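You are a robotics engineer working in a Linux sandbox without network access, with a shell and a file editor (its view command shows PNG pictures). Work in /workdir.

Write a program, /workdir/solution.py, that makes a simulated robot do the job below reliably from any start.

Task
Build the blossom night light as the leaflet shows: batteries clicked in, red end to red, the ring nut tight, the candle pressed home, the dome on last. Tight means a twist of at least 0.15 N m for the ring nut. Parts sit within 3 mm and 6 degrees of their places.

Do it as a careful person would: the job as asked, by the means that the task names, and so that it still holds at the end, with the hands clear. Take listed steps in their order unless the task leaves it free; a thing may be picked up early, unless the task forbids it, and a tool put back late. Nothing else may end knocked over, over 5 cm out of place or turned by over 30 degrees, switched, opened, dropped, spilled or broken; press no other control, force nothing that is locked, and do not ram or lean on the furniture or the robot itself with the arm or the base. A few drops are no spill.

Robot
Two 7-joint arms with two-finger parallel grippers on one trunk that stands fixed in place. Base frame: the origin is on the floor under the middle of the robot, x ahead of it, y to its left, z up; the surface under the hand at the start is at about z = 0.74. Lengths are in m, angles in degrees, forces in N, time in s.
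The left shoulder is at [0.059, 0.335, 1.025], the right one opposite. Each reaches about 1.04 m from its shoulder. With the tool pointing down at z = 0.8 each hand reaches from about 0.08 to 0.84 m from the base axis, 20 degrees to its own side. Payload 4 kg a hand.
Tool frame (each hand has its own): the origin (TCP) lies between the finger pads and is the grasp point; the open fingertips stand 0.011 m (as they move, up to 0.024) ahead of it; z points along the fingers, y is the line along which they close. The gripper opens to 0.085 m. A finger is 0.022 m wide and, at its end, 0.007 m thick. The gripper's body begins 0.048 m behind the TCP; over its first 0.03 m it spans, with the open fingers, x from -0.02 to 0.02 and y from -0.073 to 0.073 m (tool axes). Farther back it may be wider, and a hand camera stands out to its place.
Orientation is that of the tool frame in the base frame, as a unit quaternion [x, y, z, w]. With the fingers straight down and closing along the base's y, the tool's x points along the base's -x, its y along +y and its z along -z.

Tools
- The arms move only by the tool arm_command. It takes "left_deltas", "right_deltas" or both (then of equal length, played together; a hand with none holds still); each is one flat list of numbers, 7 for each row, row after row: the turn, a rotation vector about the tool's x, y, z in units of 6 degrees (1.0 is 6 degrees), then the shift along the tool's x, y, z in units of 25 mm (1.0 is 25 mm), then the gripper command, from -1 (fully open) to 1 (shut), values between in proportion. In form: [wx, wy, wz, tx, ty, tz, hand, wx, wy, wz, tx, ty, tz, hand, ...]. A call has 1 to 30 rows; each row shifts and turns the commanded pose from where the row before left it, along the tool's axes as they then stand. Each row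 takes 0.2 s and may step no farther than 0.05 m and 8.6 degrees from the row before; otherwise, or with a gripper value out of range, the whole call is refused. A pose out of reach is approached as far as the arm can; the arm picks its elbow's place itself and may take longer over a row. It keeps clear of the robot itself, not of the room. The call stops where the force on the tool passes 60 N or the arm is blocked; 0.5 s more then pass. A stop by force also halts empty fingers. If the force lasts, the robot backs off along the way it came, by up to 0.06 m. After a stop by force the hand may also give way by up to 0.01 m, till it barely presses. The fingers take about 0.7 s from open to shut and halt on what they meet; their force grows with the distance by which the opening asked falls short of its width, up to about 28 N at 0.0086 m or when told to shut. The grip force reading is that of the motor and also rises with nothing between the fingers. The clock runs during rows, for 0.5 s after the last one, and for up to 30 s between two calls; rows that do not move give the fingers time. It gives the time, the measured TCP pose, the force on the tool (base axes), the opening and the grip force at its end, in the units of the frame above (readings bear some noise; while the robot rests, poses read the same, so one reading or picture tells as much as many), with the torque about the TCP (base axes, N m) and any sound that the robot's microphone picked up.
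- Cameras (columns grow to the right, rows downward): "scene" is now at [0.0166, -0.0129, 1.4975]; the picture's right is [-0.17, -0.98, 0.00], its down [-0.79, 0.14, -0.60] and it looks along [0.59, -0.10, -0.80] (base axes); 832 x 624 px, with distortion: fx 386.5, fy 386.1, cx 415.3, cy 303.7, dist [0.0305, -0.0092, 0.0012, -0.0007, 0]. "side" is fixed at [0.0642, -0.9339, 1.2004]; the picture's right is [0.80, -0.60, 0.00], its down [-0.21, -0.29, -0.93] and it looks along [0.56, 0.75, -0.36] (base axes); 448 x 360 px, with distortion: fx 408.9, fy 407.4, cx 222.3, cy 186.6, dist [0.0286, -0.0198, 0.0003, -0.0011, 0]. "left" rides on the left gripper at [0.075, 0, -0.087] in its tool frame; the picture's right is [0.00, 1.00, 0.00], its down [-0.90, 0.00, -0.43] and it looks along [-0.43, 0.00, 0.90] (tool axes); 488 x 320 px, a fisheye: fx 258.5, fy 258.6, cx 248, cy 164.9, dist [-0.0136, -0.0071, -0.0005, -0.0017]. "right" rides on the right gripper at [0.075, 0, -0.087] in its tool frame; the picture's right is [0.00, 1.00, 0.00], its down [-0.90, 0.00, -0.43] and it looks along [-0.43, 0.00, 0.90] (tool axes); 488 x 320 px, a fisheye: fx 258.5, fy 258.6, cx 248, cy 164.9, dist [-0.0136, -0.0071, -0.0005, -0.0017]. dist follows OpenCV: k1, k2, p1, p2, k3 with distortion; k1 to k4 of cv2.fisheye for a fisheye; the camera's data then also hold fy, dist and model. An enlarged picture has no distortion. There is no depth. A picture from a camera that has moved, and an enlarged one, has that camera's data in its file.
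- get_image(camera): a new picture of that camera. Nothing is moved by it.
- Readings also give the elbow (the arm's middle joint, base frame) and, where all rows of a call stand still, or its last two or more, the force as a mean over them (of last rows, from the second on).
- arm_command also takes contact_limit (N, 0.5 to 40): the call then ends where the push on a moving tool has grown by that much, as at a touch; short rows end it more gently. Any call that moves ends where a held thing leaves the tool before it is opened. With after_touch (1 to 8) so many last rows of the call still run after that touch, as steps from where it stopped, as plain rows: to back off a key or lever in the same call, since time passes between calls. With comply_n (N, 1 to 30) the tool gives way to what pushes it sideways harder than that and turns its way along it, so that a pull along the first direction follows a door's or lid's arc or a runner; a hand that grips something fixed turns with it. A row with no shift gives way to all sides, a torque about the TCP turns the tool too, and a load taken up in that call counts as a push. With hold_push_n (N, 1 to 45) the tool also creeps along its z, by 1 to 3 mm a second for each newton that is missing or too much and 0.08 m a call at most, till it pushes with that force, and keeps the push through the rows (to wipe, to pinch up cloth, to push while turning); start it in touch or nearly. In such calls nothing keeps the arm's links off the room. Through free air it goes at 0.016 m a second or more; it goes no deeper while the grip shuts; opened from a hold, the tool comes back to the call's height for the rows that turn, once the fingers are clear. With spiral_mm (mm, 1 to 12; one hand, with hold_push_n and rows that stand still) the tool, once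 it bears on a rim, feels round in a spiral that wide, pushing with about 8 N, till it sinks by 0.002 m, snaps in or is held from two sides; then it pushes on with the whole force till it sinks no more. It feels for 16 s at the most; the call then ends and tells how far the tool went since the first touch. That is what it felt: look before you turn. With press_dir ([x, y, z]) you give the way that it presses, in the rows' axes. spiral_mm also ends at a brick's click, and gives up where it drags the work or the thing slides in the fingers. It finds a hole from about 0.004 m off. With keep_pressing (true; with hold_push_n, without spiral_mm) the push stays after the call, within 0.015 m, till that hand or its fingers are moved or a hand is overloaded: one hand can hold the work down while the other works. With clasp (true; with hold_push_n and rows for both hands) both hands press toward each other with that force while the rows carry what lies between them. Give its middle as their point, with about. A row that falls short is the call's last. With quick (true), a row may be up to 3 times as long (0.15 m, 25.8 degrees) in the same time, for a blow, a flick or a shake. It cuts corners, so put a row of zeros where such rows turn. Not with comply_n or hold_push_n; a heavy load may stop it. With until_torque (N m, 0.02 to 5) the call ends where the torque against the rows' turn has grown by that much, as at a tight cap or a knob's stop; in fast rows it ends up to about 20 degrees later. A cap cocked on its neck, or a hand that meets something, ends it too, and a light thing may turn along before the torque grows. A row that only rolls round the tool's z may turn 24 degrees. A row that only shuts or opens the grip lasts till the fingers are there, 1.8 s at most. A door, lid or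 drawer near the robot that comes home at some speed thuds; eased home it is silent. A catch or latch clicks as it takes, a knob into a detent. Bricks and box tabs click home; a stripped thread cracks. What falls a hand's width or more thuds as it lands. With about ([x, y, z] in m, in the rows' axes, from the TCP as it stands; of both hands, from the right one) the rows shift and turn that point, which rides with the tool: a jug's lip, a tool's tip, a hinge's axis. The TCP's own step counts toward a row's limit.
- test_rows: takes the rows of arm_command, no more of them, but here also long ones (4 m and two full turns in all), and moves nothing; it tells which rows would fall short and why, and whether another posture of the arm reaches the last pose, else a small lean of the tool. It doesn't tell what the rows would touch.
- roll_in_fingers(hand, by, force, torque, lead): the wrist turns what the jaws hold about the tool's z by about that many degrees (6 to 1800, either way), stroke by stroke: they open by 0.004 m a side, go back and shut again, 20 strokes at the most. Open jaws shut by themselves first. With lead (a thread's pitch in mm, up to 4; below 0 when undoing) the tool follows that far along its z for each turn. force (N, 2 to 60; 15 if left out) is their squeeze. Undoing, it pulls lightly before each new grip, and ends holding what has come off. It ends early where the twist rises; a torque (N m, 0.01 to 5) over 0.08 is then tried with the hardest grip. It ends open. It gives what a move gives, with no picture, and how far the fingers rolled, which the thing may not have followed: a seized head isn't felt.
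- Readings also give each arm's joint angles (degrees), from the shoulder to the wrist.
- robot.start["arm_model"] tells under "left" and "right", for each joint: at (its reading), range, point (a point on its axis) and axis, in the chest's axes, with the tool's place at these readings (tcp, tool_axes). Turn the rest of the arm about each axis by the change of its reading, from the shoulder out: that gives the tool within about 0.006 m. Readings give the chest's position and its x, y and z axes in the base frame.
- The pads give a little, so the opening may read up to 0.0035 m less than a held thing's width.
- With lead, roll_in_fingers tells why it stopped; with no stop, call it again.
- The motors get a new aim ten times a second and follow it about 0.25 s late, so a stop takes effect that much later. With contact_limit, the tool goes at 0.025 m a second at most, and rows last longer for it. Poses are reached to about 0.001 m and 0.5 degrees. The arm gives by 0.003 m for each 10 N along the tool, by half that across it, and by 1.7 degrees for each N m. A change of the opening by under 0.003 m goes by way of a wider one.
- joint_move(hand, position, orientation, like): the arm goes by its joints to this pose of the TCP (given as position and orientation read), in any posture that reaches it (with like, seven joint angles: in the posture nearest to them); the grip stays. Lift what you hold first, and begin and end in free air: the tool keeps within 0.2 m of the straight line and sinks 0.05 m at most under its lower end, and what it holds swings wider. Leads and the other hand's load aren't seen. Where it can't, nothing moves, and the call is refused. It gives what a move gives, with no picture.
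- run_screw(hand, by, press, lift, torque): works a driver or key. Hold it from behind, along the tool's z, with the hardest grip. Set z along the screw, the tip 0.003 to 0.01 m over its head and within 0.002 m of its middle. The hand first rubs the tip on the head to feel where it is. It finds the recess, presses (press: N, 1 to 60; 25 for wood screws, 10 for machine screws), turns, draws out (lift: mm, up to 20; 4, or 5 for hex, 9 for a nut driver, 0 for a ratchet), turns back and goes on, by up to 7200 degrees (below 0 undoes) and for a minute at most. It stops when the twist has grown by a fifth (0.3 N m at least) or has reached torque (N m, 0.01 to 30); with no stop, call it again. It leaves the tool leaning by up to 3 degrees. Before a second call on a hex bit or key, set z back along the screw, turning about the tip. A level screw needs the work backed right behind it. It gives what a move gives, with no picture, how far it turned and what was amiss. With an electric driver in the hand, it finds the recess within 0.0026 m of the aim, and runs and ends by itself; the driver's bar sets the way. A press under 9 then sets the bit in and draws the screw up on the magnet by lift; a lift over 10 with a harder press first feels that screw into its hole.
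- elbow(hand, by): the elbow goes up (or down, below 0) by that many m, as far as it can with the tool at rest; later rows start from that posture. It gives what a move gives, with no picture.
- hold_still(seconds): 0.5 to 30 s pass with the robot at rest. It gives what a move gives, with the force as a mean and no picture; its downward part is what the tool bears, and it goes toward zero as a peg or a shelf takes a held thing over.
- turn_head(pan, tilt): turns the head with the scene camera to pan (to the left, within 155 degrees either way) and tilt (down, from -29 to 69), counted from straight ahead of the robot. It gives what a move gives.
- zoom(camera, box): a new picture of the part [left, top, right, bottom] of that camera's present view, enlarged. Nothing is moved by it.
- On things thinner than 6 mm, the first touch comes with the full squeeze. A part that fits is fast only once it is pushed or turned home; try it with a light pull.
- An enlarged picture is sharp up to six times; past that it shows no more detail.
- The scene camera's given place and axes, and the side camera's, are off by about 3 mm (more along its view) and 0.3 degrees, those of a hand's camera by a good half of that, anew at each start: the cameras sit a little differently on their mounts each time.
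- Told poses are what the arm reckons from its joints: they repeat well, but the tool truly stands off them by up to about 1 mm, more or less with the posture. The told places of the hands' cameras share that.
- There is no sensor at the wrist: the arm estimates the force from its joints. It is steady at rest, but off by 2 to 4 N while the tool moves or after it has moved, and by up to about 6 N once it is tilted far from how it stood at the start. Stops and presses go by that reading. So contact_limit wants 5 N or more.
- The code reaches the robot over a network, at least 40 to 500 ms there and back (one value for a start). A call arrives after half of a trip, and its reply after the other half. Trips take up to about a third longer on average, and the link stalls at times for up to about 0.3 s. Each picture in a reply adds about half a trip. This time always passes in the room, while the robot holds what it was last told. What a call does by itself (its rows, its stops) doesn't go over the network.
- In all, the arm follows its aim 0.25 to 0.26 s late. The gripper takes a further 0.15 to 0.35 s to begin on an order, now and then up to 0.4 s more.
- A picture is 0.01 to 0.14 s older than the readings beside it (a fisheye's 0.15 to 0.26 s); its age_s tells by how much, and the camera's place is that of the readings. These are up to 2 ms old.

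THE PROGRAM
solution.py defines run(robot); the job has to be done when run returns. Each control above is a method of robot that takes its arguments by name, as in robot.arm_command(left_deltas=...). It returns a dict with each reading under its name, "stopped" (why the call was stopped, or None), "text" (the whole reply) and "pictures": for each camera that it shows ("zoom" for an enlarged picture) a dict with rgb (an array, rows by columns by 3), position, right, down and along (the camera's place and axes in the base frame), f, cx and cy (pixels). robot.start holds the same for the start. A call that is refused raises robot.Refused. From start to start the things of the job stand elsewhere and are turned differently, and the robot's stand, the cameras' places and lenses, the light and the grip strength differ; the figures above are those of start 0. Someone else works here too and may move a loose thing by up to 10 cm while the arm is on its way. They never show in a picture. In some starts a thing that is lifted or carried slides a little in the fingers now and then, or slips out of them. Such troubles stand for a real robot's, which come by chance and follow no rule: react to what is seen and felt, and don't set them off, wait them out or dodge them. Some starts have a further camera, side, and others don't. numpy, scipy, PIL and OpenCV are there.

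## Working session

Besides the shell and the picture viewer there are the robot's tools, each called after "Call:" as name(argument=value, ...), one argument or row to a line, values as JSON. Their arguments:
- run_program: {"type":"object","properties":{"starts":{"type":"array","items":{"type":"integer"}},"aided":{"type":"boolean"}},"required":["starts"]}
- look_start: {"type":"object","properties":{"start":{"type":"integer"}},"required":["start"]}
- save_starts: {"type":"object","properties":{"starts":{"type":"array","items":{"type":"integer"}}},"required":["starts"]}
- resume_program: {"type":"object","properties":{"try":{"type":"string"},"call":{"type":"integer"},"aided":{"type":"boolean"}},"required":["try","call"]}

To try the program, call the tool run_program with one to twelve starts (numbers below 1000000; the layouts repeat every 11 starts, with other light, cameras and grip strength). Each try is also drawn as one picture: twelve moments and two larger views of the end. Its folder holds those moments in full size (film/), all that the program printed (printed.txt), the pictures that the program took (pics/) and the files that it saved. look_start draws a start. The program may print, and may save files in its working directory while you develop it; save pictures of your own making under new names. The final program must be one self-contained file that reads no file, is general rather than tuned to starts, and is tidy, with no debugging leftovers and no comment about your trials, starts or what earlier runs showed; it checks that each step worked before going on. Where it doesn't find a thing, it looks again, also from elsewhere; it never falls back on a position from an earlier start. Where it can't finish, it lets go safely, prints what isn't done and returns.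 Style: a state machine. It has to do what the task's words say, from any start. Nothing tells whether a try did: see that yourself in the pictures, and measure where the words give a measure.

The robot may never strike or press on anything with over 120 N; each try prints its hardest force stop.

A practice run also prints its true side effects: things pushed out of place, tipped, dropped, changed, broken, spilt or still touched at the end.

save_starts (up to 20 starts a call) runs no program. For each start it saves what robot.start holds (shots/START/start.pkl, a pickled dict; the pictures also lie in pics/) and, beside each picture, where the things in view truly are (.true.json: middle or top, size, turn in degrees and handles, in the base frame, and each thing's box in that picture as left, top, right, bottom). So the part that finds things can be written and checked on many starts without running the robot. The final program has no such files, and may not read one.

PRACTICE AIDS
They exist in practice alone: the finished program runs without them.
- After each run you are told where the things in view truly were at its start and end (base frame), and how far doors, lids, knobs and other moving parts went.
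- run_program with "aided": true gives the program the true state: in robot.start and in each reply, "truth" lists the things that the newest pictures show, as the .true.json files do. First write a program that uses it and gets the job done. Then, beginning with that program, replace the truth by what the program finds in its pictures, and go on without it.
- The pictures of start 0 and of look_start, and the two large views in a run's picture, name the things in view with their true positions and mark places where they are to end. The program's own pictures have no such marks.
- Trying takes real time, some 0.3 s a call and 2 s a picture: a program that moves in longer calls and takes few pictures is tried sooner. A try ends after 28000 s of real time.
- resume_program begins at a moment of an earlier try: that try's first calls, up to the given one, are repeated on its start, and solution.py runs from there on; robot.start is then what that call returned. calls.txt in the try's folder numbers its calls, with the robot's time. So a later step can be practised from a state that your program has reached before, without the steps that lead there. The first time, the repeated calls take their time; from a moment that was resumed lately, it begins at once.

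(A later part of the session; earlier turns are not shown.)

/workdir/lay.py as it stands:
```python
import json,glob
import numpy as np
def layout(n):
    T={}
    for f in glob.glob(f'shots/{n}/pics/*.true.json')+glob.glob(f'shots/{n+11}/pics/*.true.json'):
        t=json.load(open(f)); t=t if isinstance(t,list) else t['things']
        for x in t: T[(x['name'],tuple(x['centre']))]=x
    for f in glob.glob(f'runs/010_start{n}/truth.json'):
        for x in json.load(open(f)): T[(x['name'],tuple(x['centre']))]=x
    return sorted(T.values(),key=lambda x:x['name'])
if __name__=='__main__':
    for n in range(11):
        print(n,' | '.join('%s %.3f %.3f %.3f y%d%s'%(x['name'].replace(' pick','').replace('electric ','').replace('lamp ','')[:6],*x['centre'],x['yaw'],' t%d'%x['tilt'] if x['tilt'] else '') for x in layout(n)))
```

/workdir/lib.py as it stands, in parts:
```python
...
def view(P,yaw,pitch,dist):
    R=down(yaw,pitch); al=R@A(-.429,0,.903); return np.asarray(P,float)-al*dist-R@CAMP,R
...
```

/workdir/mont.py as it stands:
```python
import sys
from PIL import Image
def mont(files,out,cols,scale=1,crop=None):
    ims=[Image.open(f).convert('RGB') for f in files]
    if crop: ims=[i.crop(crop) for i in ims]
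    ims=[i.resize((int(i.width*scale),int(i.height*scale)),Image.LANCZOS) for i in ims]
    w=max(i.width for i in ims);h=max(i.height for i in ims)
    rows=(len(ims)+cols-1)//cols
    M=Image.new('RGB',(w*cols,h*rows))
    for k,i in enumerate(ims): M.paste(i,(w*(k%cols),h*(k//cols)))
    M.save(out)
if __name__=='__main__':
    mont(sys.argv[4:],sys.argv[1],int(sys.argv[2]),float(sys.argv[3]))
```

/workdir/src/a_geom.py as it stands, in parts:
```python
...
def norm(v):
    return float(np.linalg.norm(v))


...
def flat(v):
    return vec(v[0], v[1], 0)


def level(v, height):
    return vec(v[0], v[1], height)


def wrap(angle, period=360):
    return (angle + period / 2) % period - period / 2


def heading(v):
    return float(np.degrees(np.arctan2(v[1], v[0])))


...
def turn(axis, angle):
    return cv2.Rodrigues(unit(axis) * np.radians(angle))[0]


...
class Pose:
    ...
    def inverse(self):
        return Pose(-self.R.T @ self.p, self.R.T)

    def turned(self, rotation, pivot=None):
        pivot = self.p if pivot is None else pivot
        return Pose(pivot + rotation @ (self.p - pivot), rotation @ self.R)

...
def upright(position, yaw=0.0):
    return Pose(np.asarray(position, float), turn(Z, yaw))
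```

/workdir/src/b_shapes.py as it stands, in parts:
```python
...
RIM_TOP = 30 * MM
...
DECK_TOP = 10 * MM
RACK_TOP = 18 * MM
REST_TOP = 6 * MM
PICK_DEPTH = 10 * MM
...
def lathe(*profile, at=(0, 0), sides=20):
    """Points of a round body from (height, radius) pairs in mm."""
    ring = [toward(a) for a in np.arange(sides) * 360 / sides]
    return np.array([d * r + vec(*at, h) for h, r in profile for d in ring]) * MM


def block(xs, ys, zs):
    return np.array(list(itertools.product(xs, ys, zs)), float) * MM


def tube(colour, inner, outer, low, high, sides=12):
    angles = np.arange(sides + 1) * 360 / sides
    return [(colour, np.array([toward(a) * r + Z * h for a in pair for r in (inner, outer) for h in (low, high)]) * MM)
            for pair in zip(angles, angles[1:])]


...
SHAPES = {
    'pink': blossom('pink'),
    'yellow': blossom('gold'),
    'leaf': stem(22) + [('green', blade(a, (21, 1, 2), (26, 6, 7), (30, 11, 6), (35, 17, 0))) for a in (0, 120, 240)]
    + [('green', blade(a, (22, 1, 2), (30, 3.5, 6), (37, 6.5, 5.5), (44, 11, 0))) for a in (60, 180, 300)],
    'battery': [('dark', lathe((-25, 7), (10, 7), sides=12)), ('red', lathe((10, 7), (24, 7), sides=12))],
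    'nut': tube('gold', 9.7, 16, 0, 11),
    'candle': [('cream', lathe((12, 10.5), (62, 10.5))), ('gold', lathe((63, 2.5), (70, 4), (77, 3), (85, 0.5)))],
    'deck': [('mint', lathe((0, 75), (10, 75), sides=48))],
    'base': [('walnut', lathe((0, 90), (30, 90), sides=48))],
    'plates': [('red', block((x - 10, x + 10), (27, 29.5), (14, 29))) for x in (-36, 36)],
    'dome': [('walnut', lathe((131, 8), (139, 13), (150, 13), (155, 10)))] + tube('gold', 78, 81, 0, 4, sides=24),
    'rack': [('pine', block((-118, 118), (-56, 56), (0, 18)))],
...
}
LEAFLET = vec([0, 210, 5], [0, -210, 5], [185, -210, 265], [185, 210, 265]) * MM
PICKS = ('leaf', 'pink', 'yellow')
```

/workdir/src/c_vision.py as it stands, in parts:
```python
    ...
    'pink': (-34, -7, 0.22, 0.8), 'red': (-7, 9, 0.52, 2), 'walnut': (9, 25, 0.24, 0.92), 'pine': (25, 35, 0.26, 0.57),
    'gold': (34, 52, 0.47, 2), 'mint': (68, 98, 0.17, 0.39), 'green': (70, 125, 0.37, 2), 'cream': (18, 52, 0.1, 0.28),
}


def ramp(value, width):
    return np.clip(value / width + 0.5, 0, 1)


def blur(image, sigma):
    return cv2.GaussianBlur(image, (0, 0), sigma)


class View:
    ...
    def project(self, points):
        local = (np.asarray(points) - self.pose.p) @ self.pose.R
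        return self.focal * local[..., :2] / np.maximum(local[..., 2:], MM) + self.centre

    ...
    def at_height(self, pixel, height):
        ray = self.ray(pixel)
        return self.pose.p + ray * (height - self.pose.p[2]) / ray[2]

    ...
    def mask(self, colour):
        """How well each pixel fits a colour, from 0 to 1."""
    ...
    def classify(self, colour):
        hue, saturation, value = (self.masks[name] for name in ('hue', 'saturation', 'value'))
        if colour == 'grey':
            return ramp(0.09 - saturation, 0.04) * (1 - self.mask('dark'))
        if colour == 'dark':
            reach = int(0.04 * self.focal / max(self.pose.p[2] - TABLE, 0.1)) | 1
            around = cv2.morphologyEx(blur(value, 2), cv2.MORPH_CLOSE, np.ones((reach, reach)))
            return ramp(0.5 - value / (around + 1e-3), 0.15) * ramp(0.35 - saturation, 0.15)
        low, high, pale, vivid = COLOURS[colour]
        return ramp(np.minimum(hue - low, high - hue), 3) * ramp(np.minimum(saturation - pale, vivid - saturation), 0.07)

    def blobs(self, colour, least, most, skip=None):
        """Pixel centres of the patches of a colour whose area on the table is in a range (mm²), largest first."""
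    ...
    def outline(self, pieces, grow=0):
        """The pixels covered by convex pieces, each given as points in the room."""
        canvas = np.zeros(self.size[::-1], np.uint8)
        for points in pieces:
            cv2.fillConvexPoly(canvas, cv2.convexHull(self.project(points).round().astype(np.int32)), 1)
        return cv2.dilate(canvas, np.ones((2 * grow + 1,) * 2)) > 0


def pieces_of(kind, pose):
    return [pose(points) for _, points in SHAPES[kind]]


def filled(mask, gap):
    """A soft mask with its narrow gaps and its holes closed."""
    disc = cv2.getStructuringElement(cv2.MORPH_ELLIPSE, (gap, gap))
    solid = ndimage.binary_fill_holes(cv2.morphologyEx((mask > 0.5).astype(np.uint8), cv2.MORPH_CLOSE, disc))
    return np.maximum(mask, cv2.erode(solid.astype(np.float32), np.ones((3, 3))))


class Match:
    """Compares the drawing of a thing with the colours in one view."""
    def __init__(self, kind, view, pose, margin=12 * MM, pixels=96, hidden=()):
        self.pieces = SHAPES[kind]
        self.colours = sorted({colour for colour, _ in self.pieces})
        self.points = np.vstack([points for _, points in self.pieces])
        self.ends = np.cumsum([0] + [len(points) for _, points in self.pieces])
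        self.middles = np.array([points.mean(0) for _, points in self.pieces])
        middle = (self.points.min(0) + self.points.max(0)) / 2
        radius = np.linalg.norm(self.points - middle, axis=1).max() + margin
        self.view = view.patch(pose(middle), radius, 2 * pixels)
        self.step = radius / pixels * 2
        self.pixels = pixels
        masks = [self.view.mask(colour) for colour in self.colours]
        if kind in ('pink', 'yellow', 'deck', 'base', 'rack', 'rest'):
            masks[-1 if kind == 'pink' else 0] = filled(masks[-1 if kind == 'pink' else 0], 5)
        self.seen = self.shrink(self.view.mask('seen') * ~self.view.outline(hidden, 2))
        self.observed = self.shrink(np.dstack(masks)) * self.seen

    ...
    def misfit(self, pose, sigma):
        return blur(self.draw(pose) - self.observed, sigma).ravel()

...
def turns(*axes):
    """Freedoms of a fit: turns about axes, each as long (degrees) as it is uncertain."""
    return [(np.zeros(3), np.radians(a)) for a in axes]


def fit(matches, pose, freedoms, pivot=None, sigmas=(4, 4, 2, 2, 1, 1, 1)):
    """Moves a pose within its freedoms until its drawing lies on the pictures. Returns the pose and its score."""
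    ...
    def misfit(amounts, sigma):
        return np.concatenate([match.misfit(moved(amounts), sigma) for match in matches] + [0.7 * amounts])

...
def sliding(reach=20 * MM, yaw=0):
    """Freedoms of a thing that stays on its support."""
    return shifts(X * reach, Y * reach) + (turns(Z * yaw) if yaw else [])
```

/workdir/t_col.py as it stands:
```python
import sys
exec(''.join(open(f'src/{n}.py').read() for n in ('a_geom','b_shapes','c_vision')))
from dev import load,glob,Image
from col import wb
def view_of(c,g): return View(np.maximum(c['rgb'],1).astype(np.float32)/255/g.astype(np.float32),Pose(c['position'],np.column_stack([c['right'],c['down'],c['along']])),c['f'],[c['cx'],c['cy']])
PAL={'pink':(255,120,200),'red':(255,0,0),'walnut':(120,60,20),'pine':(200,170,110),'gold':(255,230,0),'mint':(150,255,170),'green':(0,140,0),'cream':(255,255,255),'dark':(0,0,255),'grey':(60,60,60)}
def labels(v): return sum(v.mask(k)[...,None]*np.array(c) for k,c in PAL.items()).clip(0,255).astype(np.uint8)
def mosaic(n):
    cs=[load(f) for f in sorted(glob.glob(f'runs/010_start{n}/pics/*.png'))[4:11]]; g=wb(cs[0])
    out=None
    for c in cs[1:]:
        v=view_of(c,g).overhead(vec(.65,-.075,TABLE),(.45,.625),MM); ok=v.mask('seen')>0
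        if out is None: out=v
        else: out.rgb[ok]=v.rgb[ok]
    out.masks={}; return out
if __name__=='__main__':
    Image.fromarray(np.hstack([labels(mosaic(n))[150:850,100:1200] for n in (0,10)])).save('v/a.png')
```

View /workdir/v/a.png

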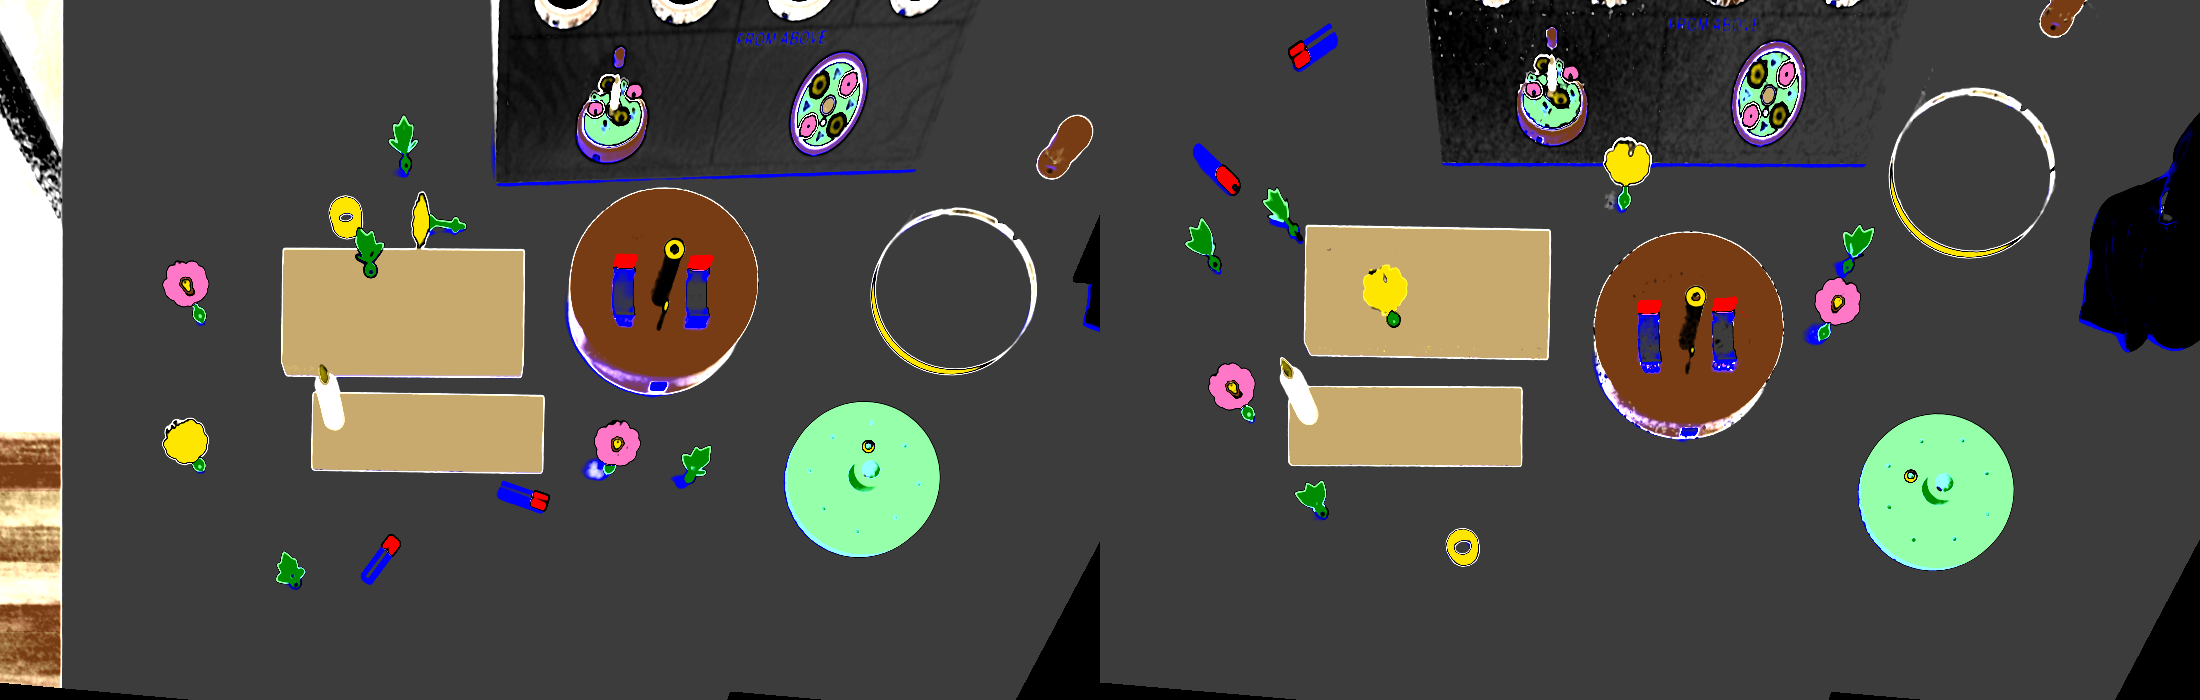

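```bash
cd /workdir && python3 - <<'E'
import re
s=open('src/b_shapes.py').read()
s=s.replace("""    'base': [('walnut', lathe((0, 90), (30, 90), sides=48))],
    'plates': [('red', block((x - 10, x + 10), (27, 29.5), (14, 29))) for x in (-36, 36)],
""","""    'rim': [('walnut', lathe((28, 90), (30, 90), sides=48))],
    'base': [('red', block((x - 10, x + 10), (27, 29.5), (14, 29))) for x in (-36, 36)]
    + tube('gold', 5, 9, 63.5, 64) + [('gold', lathe((41, 2.5), (42, 2.5), at=(0, -30), sides=8))],
""")
s=s.replace("('gold', lathe((63, 2.5)","('flame', lathe((63, 2.5)")
s=s.replace("""}
LEAFLET = vec([0, 210, 5], [0, -210, 5], [185, -210, 265], [185, 210, 265]) * MM
""","""    'leaflet': [('paper', vec([0, 210, 5], [0, -210, 5], [185, -210, 265], [185, 210, 265]) * MM)],
}
""")
open('src/b_shapes.py','w').write(s)
s=open('src/c_vision.py').read()
s=s.replace("""'cream': (18, 52, 0.1, 0.28),
""","""'cream': (18, 52, 0.1, 0.28),
    'flame': (28, 44, 0.57, 2), 'paper': (-40, 45, 0.045, 0.16),
""")
s=s.replace("""        masks = [self.view.mask(colour) for colour in self.colours]
        if kind in ('pink', 'yellow', 'deck', 'base', 'rack', 'rest'):
            masks[-1 if kind == 'pink' else 0] = filled(masks[-1 if kind == 'pink' else 0], 5)
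""","""        masks = [self.view.mask(colour) for colour in self.colours]
        if kind not in ('nut', 'dome', 'base'):
            masks = [mask if colour == 'green' else filled(mask, 7) for colour, mask in zip(self.colours, masks)]
""")
s=s.replace("        self.pixels = pixels\n","        self.kind, self.pixels = kind, pixels\n")
s=s.replace("ramp(np.minimum(saturation - pale, vivid - saturation), 0.07)","ramp(np.minimum(saturation - pale, vivid - saturation),\n                                                                  min(0.07, pale))")
open('src/c_vision.py','w').write(s)
E
cat > src/d_find.py <<'E'
# ---------------------------------------------------------------------------------------------- finding things

@dataclass(eq=False)
class Thing:
    kind: str
    pose: Pose
    score: float = 1.0

    @property
    def lying(self):
        return self.pose.tilt > 30

    @property
    def middle(self):
        return self.pose(Z * MARKS[self.kind].height) if self.kind in MARKS else self.pose.p


@dataclass
class Mark:
    """The patch of colour that gives a loose part away, and how the part lies when it is on its side."""
    colour: str
    least: float
    height: float
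    lean: float = 0.0


MARKS = {
    'pink': Mark('pink', 150, 46 * MM, 70), 'yellow': Mark('gold', 150, 46 * MM, 70),
    'nut': Mark('gold', 150, 6 * MM), 'battery': Mark('red', 50, 17 * MM, 90),
    'leaf': Mark('green', 150, 28 * MM, 74), 'candle': Mark('flame', 25, 72 * MM, 90),
}
WANTED = {'pink': 2, 'yellow': 2, 'nut': 1, 'battery': 2, 'leaf': 4, 'candle': 1}


def support_height(point, fixtures):
    """Height of the surface under a point."""
    for kind, half, top in (('rack', (118, 56), RACK_TOP), ('rest', (115, 37.5), REST_TOP)):
        if kind in fixtures and np.all(np.abs(fixtures[kind].inverse()(point)[:2]) < vec(*half) * MM):
            return TABLE + top
    if 'deck' in fixtures and norm(flat(point - fixtures['deck'].p)) < 75 * MM:
        return fixtures['deck'].p[2] + DECK_TOP
    if 'base' in fixtures and norm(flat(point - fixtures['base'].p)) < 90 * MM:
        return TABLE + (RIM_TOP if norm(flat(point - fixtures['base'].p)) > 61 * MM else 14 * MM)
    return TABLE


def guesses(kind, view, pixel, fixtures):
    """Poses in which a loose part would show its mark at a pixel."""
    mark = MARKS[kind]
    points = np.vstack([points for _, points in SHAPES[kind]])
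    spins = (0, 30, 60, 90) if kind == 'leaf' else (0,)
    rotations = [] if kind == 'battery' else [turn(Z, spin) for spin in spins]
    if mark.lean:
        rotations += [turn(Z, a) @ turn(Y, mark.lean) @ turn(Z, spin) for a in range(0, 360, 20) for spin in spins[::2]]
    for rotation in rotations:
        lowest = (points @ rotation.T)[:, 2].min()
        centre = rotation @ Z * mark.height
        height = TABLE
        for _ in range(3):
            place = view.at_height(pixel, height - lowest + centre[2]) - centre
            height = support_height(place, fixtures)
            if rotation[2, 2] > 0.99 and height > TABLE and kind != 'nut':
                height += {'candle': 2 * MM}.get(kind, -PICK_DEPTH if height > TABLE + REST_TOP else 0)
        yield Pose(place, rotation)


def resting_freedoms(kind, pose):
    if pose.tilt > 30:
        return sliding(yaw=30) + (turns(pose.axis * 60) if kind == 'leaf' else [])
    return sliding(yaw=60 if kind == 'leaf' else 0)


def identify(kind, view, pixel, fixtures, hidden=()):
    """The best reading of a patch of colour as a part of this kind."""
    poses = list(guesses(kind, view, pixel, fixtures))
    centre = poses[0](Z * MARKS[kind].height)
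    wide = Match(kind, view, poses[0] + (centre - poses[0].p) / 2, margin=35 * MM, hidden=hidden)
    poses.sort(key=lambda pose: -wide.score(pose))
    tried = [pose for pose in poses if pose.tilt < 30][:1] + [pose for pose in poses if pose.tilt > 30][:2]
    found = []
    for pose in tried:
        match = Match(kind, view, pose, pixels=64, hidden=hidden)
        found.append(Thing(kind, *fit([match], pose, resting_freedoms(kind, pose), pose(Z * MARKS[kind].height),
                                      sigmas=(3, 2, 1, 1))))
        if found[-1].score > 0.75:
            break
    return max(found, key=lambda thing: thing.score - 0.05 * thing.lying)


def find_loose(view, fixtures, table, known=()):
    """All loose parts in an overhead map, besides the known ones."""
    found = []
    skip = view.outline([piece for thing in known for piece in pieces_of(thing.kind, thing.pose)], 3)
    for kinds in (('pink',), ('candle',), ('yellow', 'nut'), ('battery',), ('leaf',)):
        mark = MARKS[kinds[0]]
        for _ in range(2):
            fresh = []
            for pixel in view.blobs(mark.colour, mark.least, 6000, skip | ~table):
                for seed in seeds(view, mark.colour, pixel, kinds):
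                    thing = max((identify(kind, view, seed, fixtures) for kind in kinds), key=lambda t: t.score)
                    if thing.score > 0.42 and is_free_standing(thing, fixtures) and all(
                            norm(thing.middle - other.middle) > 12 * MM for other in found + fresh):
                        fresh.append(thing)
            found += fresh
            skip |= view.outline([piece for thing in fresh for piece in pieces_of(thing.kind, thing.pose)], 3)
            if not fresh:
                break
    found.sort(key=lambda thing: -thing.score)
    return [thing for kind, count in WANTED.items() for thing in [t for t in found if t.kind == kind][:count]]


def seeds(view, colour, pixel, kinds):
    return [pixel]


def is_free_standing(thing, fixtures):
    """False for what is only printed on the leaflet or is a fitting of the base."""
    if 'leaflet' in fixtures:
        x, y, _ = fixtures['leaflet'].inverse()(thing.pose.p)
        if x > 8 * MM and abs(y) < 210 * MM:
            return False
    return True


def table_area(view):
    """The pixels of an overhead map that show the table and what stands on it."""
    grey = cv2.morphologyEx((view.mask('grey') > 0.5).astype(np.uint8), cv2.MORPH_OPEN, np.ones((9, 9)))
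    contours, _ = cv2.findContours(grey, cv2.RETR_EXTERNAL, cv2.CHAIN_APPROX_SIMPLE)
    area = np.zeros_like(grey)
    cv2.fillConvexPoly(area, cv2.convexHull(max(contours, key=cv2.contourArea)), 1)
    return area > 0


def find_leaflet(view, table):
    paper = cv2.morphologyEx((blur(view.mask('paper'), 2) > 0.6).astype(np.uint8) * table, cv2.MORPH_OPEN,
                             np.ones((13, 13)))
    contours, _ = cv2.findContours(paper, cv2.RETR_EXTERNAL, cv2.CHAIN_APPROX_NONE)
    if not contours or cv2.contourArea(cv2.convexHull(max(contours, key=cv2.contourArea))) < 20000:
        return None
    edge = np.array([view.at_height(pixel, TABLE) for pixel in max(contours, key=cv2.contourArea)[::5, 0]])
    front = edge[edge[:, 0] < edge[:, 0].min() + 50 * MM]
    pose = upright(vec(np.median(front[:, 0]), (front[:, 1].min() + front[:, 1].max()) / 2, TABLE))
    return fit([Match('leaflet', view, pose, pixels=200)], pose, sliding(50 * MM, 20))[0]


def find_boards(view, table):
    boards = {}
    for pixel in view.blobs('pine', 8000, 60000, ~table):
        _, labels = cv2.connectedComponents((view.mask('pine') > 0.5).astype(np.uint8))
        rows, columns = np.nonzero(labels)
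        label = labels[rows, columns][np.argmin(np.hypot(columns - pixel[0], rows - pixel[1]))]
        corners = cv2.boxPoints(cv2.minAreaRect(np.argwhere(labels == label)[:, ::-1].astype(np.float32)))
        corners = np.array([view.at_height(corner, TABLE + REST_TOP) for corner in corners])
        short, long = sorted((corners[1] - corners[0], corners[2] - corners[1]), key=norm)
        kind = 'rack' if norm(short) > 100 * MM else 'rest'
        pose = upright(level(corners.mean(0), TABLE), wrap(heading(long) - 90, 180) + 90)
        pose, score = fit([Match(kind, view, pose, 20 * MM, 128)], pose, sliding(yaw=10))
        if score > 0.6:
            boards.setdefault(kind, pose)
    return boards


def find_disc(kind, colour, view, table, height):
    """The base's rim or the deck, with its foot at a height."""
    for pixel in view.blobs(colour, 6000, 60000, ~table):
        pose = upright(level(view.at_height(pixel, height + SHAPES[kind][0][1][:, 2].max()), height))
        pose, score = fit([Match(kind, view, pose, 25 * MM, 128)], pose, sliding(30 * MM))
        if score > 0.55:
            return pose
    return None


def read_base(views, pose, spread=180):
    """The open base's pose from its red plates, its post and its pin."""
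    matches = [Match('base', view, pose, 20 * MM, 160) for view in views]
    starts = [pose.turned(turn(Z, a)) for a in np.arange(-spread, spread + 1, 10)]
    pose = min(starts, key=lambda start: norm(matches[0].misfit(start, 5)))
    return fit(matches, pose, sliding(yaw=20))


def find_dome(view, table, base):
    found = []
    for pixel in view.blobs('walnut', 400, 4000):
        pose = upright(level(view.at_height(pixel, TABLE + 143 * MM), TABLE))
        if table[tuple(np.clip(view.project(pose.p).astype(int), 0, np.array(view.size) - 1)[::-1])]:
            pose, score = fit([Match('dome', view, pose, pixels=200)], pose, sliding())
            ring = view.project(pose(lathe((2, 80), sides=60))).astype(np.float32)
            tinted = cv2.dilate(view.mask('gold') + view.mask('cream') + view.mask('pine'), np.ones((7, 7)))
            share = np.mean(cv2.remap(tinted * (view.mask('grey') + blur(view.mask('grey'), 12) > 0.4), ring[:, :1], ring[:, 1:], cv2.INTER_LINEAR) > 0.5)
            found.append((share + score, pose))
    score, pose = max(found, key=lambda entry: entry[0], default=(0, None))
    return pose if score > 0.6 else None


E
cat > t_sur.py <<'E'
import time,sys
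from t_col import *
exec(open('src/d_find.py').read())
from lay import layout
NAME={'pink':'blossom pick','yellow':'blossom pick','leaf':'leaf pick','battery':'battery','nut':'ring nut','candle':'electric candle','base':'lamp base','deck':'deck','dome':'dome','rest':'cell rest'}
MID={'pink':.0255,'yellow':.0255,'leaf':.022,'battery':0,'nut':.0055,'candle':.0425,'base':.032,'deck':.011,'dome':.0775,'rest':.01}
def err(kind,pose,T):
    c=pose(Z*MID[kind]); ts=[t for t in T if t['name']==NAME[kind]]
    if not ts: return np.full(3,np.nan),None
    t=min(ts,key=lambda t:norm(c-t['centre'])); return (c-t['centre'])*1e3,t
def overlay(v,things):
    im=(v.rgb*255*1.3).clip(0,255).astype(np.uint8).copy()
    for k,p in things:
        m=v.outline(pieces_of(k,p)).astype(np.uint8); cv2.drawContours(im,cv2.findContours(m,cv2.RETR_LIST,cv2.CHAIN_APPROX_NONE)[0],-1,(0,255,255),1)
    return im
if __name__=='__main__':
  ims=[]
  for n in (0,2,3,4,5,7,8,9,10):
    v=mosaic(n); T=layout(n); t0=time.time()
    table=table_area(v); fx=find_boards(v,table); fx['leaflet']=find_leaflet(v,table)
    pr=v.outline(pieces_of('leaflet',fx['leaflet']))
    rim=find_disc('rim','walnut',v,table&~pr,TABLE); fx['base'],sc=read_base([v],rim); fx['deck']=find_disc('deck','mint',v,table&~pr,TABLE); fx['dome']=find_dome(v,table,rim)
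    t1=time.time()
    L=find_loose(v,fx,table,[Thing('rim',rim),Thing('deck',fx['deck']),Thing('base',fx['base']),Thing('dome',fx['dome'])])
    e0,tb=err('base',fx['base'],T)
    print(n,'t %.1f %.1f'%(t1-t0,time.time()-t1),'base',e0.round(),'yaw %.1f sc %.2f'%(wrap(fx['base'].yaw-tb['yaw']),sc),*[(k,err(k,fx[k],T)[0].round()[:2]) for k in('deck','dome','rest')],'leaflet',fx['leaflet'].p.round(3),round(fx['leaflet'].yaw))
    print('   ',len(L),' '.join('%s%s %.2f %s'%(t.kind[:3],'L' if t.lying and t.kind!='battery' else '',t.score,err(t.kind,t.pose,T)[0].round().astype(int)) for t in L))
    ims.append(overlay(v,list(fx.items())+[(t.kind,t.pose) for t in L])[100:820,100:1250])
  Image.fromarray(np.vstack([np.hstack([ims[0],ims[1]]),np.hstack([ims[4],ims[8]])])).save('v/a.png')
E
python3 t_sur.py
```

```text
0 t 1.6 2.8 base [-1. -9.  0.] yaw -0.4 sc 0.75 ('deck', array([ 0., -9.])) ('dome', array([  0., -10.])) ('rest', array([-1., -9.])) leaflet [ 0.768 -0.255  0.74 ] 1
    12 pin 0.88 [ -2 -10   0] pin 0.88 [ 0 -8 -1] yel 0.87 [ -2 -10  -1] yelL 0.72 [-1 -9  0] nut 0.84 [-2 -9  0] bat 0.90 [-2 -8  0] bat 0.79 [-1 -7  0] lea 0.81 [ 1 -8  0] lea 0.77 [ 2 -9  0] lea 0.73 [ 3 -8  0] lea 0.66 [ 2 -9  0] can 0.84 [  9  -6 -13]
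2 t 1.6 2.9 base [-1.  5.  0.] yaw 0.2 sc 0.77 ('deck', array([0., 5.])) ('dome', array([0., 5.])) ('rest', array([-2.,  6.])) leaflet [ 0.761 -0.171  0.74 ] -1
    12 pin 0.90 [-1  4 -1] pin 0.87 [-2  6 -1] yel 0.89 [-2  6 -1] yelL 0.83 [ 3  6 -2] nut 0.81 [-2  5  0] bat 0.79 [-2  7  0] bat 0.79 [1 3 0] lea 0.73 [1 4 0] lea 0.70 [1 8 0] lea 0.69 [4 6 0] lea 0.67 [2 8 0] can 0.76 [  9   9 -13]
3 t 1.7 1.8 base [ 4. -6.  0.] yaw 0.0 sc 0.76 ('deck', array([ 5., -7.])) ('dome', array([ 6., -7.])) ('rest', array([ 4., -6.])) leaflet [ 0.827 -0.205  0.74 ] 0
    12 pin 0.87 [ 4 -6 -1] pin 0.86 [ 5 -6 -1] yel 0.89 [ 3 -6 -1] yel 0.87 [ 2 -6 -1] nut 0.87 [ 4 -6  0] bat 0.81 [ 2 -7  0] bat 0.78 [ 3 -5  0] lea 0.80 [ 6 -6  0] lea 0.79 [ 7 -7  0] lea 0.70 [ 7 -5  0] lea 0.69 [ 8 -5  0] can 0.75 [ 16  -3 -13]
4 t 1.4 2.7 base [-8.  1.  0.] yaw -0.4 sc 0.77 ('deck', array([-8.,  2.])) ('dome', array([-10.,   1.])) ('rest', array([-5.,  0.])) leaflet [ 0.765 -0.2    0.74 ] -1
    12 pin 0.86 [-6 -1 -1] pin 0.86 [-8  1  0] yel 0.88 [-5 -1 -1] yel 0.87 [-5  0 -1] nut 0.81 [-5  1  0] bat 0.80 [-5  0  0] bat 0.78 [-5 -1  0] lea 0.74 [-2  0  0] lea 0.73 [-4  1  0] leaL 0.66 [ 10   2 -13] lea 0.53 [-3 -1  0] can 0.82 [  6   2 -12]
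5 t 1.5 2.9 base [-1.  0.  0.] yaw 0.0 sc 0.79 ('deck', array([-1.,  1.])) ('dome', array([-2.,  0.])) ('rest', array([ 1., -0.])) leaflet [ 0.773 -0.099  0.74 ] 0
    12 pin 0.87 [ 1  0 -1] pin 0.86 [-1  0 -1] yelL 0.87 [0 0 0] yel 0.84 [ 0  0 -1] nut 0.80 [0 1 0] bat 0.83 [-1  0  0] bat 0.82 [-1  0  0] lea 0.79 [3 2 0] lea 0.76 [2 1 0] lea 0.66 [5 1 0] lea 0.66 [5 0 0] can 0.76 [ 12   6 -13]
7 t 1.7 2.7 base [ 4. -2.  0.] yaw 0.0 sc 0.76 ('deck', array([ 5., -3.])) ('dome', array([ 5., -2.])) ('rest', array([ 3., -1.])) leaflet [ 0.779 -0.201  0.74 ] 0
    12 pin 0.88 [ 3 -2 -1] pin 0.84 [ 5 -1 -1] yel 0.89 [ 3  0 -1] yel 0.87 [ 5 -2 -1] nut 0.83 [ 5 -2  0] bat 0.84 [2 1 0] bat 0.82 [ 2 -1  0] lea 0.81 [ 4 -1  0] lea 0.78 [6 0 0] lea 0.75 [5 1 0] lea 0.64 [ 9 -3  0] can 0.77 [ 14   2 -13]
8 t 1.9 1.8 base [ 3. -9.  0.] yaw -0.1 sc 0.76 ('deck', array([  3., -10.])) ('dome', array([  3., -10.])) ('rest', array([  4., -10.])) leaflet [ 0.826 -0.109  0.74 ] 0
    12 pin 0.88 [ 4 -9 -1] pin 0.83 [  5 -10  -1] yel 0.87 [ 3 -8 -1] yel 0.87 [  4 -10  -1] nut 0.87 [ 4 -9  0] bat 0.83 [ 5 -8  0] bat 0.81 [ 2 -8  0] lea 0.79 [ 6 -8  0] lea 0.75 [ 7 -7  0] lea 0.68 [ 9 -8  0] lea 0.68 [  7 -10   0] can 0.84 [ 16  -4 -13]
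9 t 1.3 1.7 base [ 3. -2.  0.] yaw 0.1 sc 0.74 ('deck', array([ 2., -1.])) ('dome', array([ 2., -2.])) ('rest', array([ 2., -1.])) leaflet [ 0.818 -0.173  0.74 ] -1
    12 pin 0.88 [ 1 -1 -1] pin 0.70 [ 5  0 -1] yel 0.89 [ 1 -1 -1] yel 0.89 [ 3 -1 -1] nut 0.83 [ 2 -1  1] bat 0.89 [ 1 -1  0] bat 0.80 [2 0 0] lea 0.79 [4 1 0] lea 0.70 [7 1 0] lea 0.68 [7 1 0] lea 0.66 [7 0 0] can 0.83 [ 14   3 -13]
10 t 1.4 1.6 base [ 6. -3.  0.] yaw -0.5 sc 0.78 ('deck', array([ 3., -4.])) ('dome', array([ 7., -7.])) ('rest', array([ 6., -2.])) leaflet [ 0.782 -0.103  0.74 ] -1
    12 pin 0.86 [ 7  0 -1] pin 0.86 [ 6 -4  0] yel 0.85 [ 7 -1 -1] yel 0.83 [ 8 -3 -1] nut 0.80 [ 5 -1  0] bat 0.78 [11 -3  0] bat 0.77 [10  1  0] lea 0.77 [8 1 0] lea 0.72 [12  1  0] lea 0.65 [10 -6  0] leaL 0.63 [11  1  0] can 0.77 [ 17   5 -13]
```

```bash
cd /workdir && python3 mont.py v/a.png 3 1.0 runs/004_start7/pics/063_zoom.png $(ls runs/013_start2/pics/*zoom.png | sed -n '1p;3p') ; sed -n 1,30p e5.py
```

```text
def run(robot):
    b=Bot(robot);L,R=b.L,b.R
    R.g=1-2*0.047/0.085
    b.pic('right'); t=b.T('lamp base'); B=A(*t['centre'][:2],0); print(b.r['right_joint angles'],yawof(R.R))
    def rep(tag):
        T={t['name']:t for t in b.r.get('truth',[])}; R.info(tag+' tool %.1f nut %s %s base %s'%(yawof(R.R),T['ring nut']['yaw'],T['ring nut']['centre'][2],T['lamp base']['yaw']))
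    def roll(d,n=None,**kw):
        n=n or int(np.ceil(abs(d)/22)); b.r=robot.arm_command(right_deltas=[0,0,d/n/6,0,0,0,R.g]*n,**kw); R.sync()
    y=wrap(yawof(R.R),-330)
    roll(-300); rep('back'); print(b.r['right_joint angles'])
    R.grip(0); rep('grip')
    roll(140,until_torque=0.12); rep('fast')
    for k in range(12):
        roll(11,n=2); rep('step')
    R.grip(0.047); rep('open')
```

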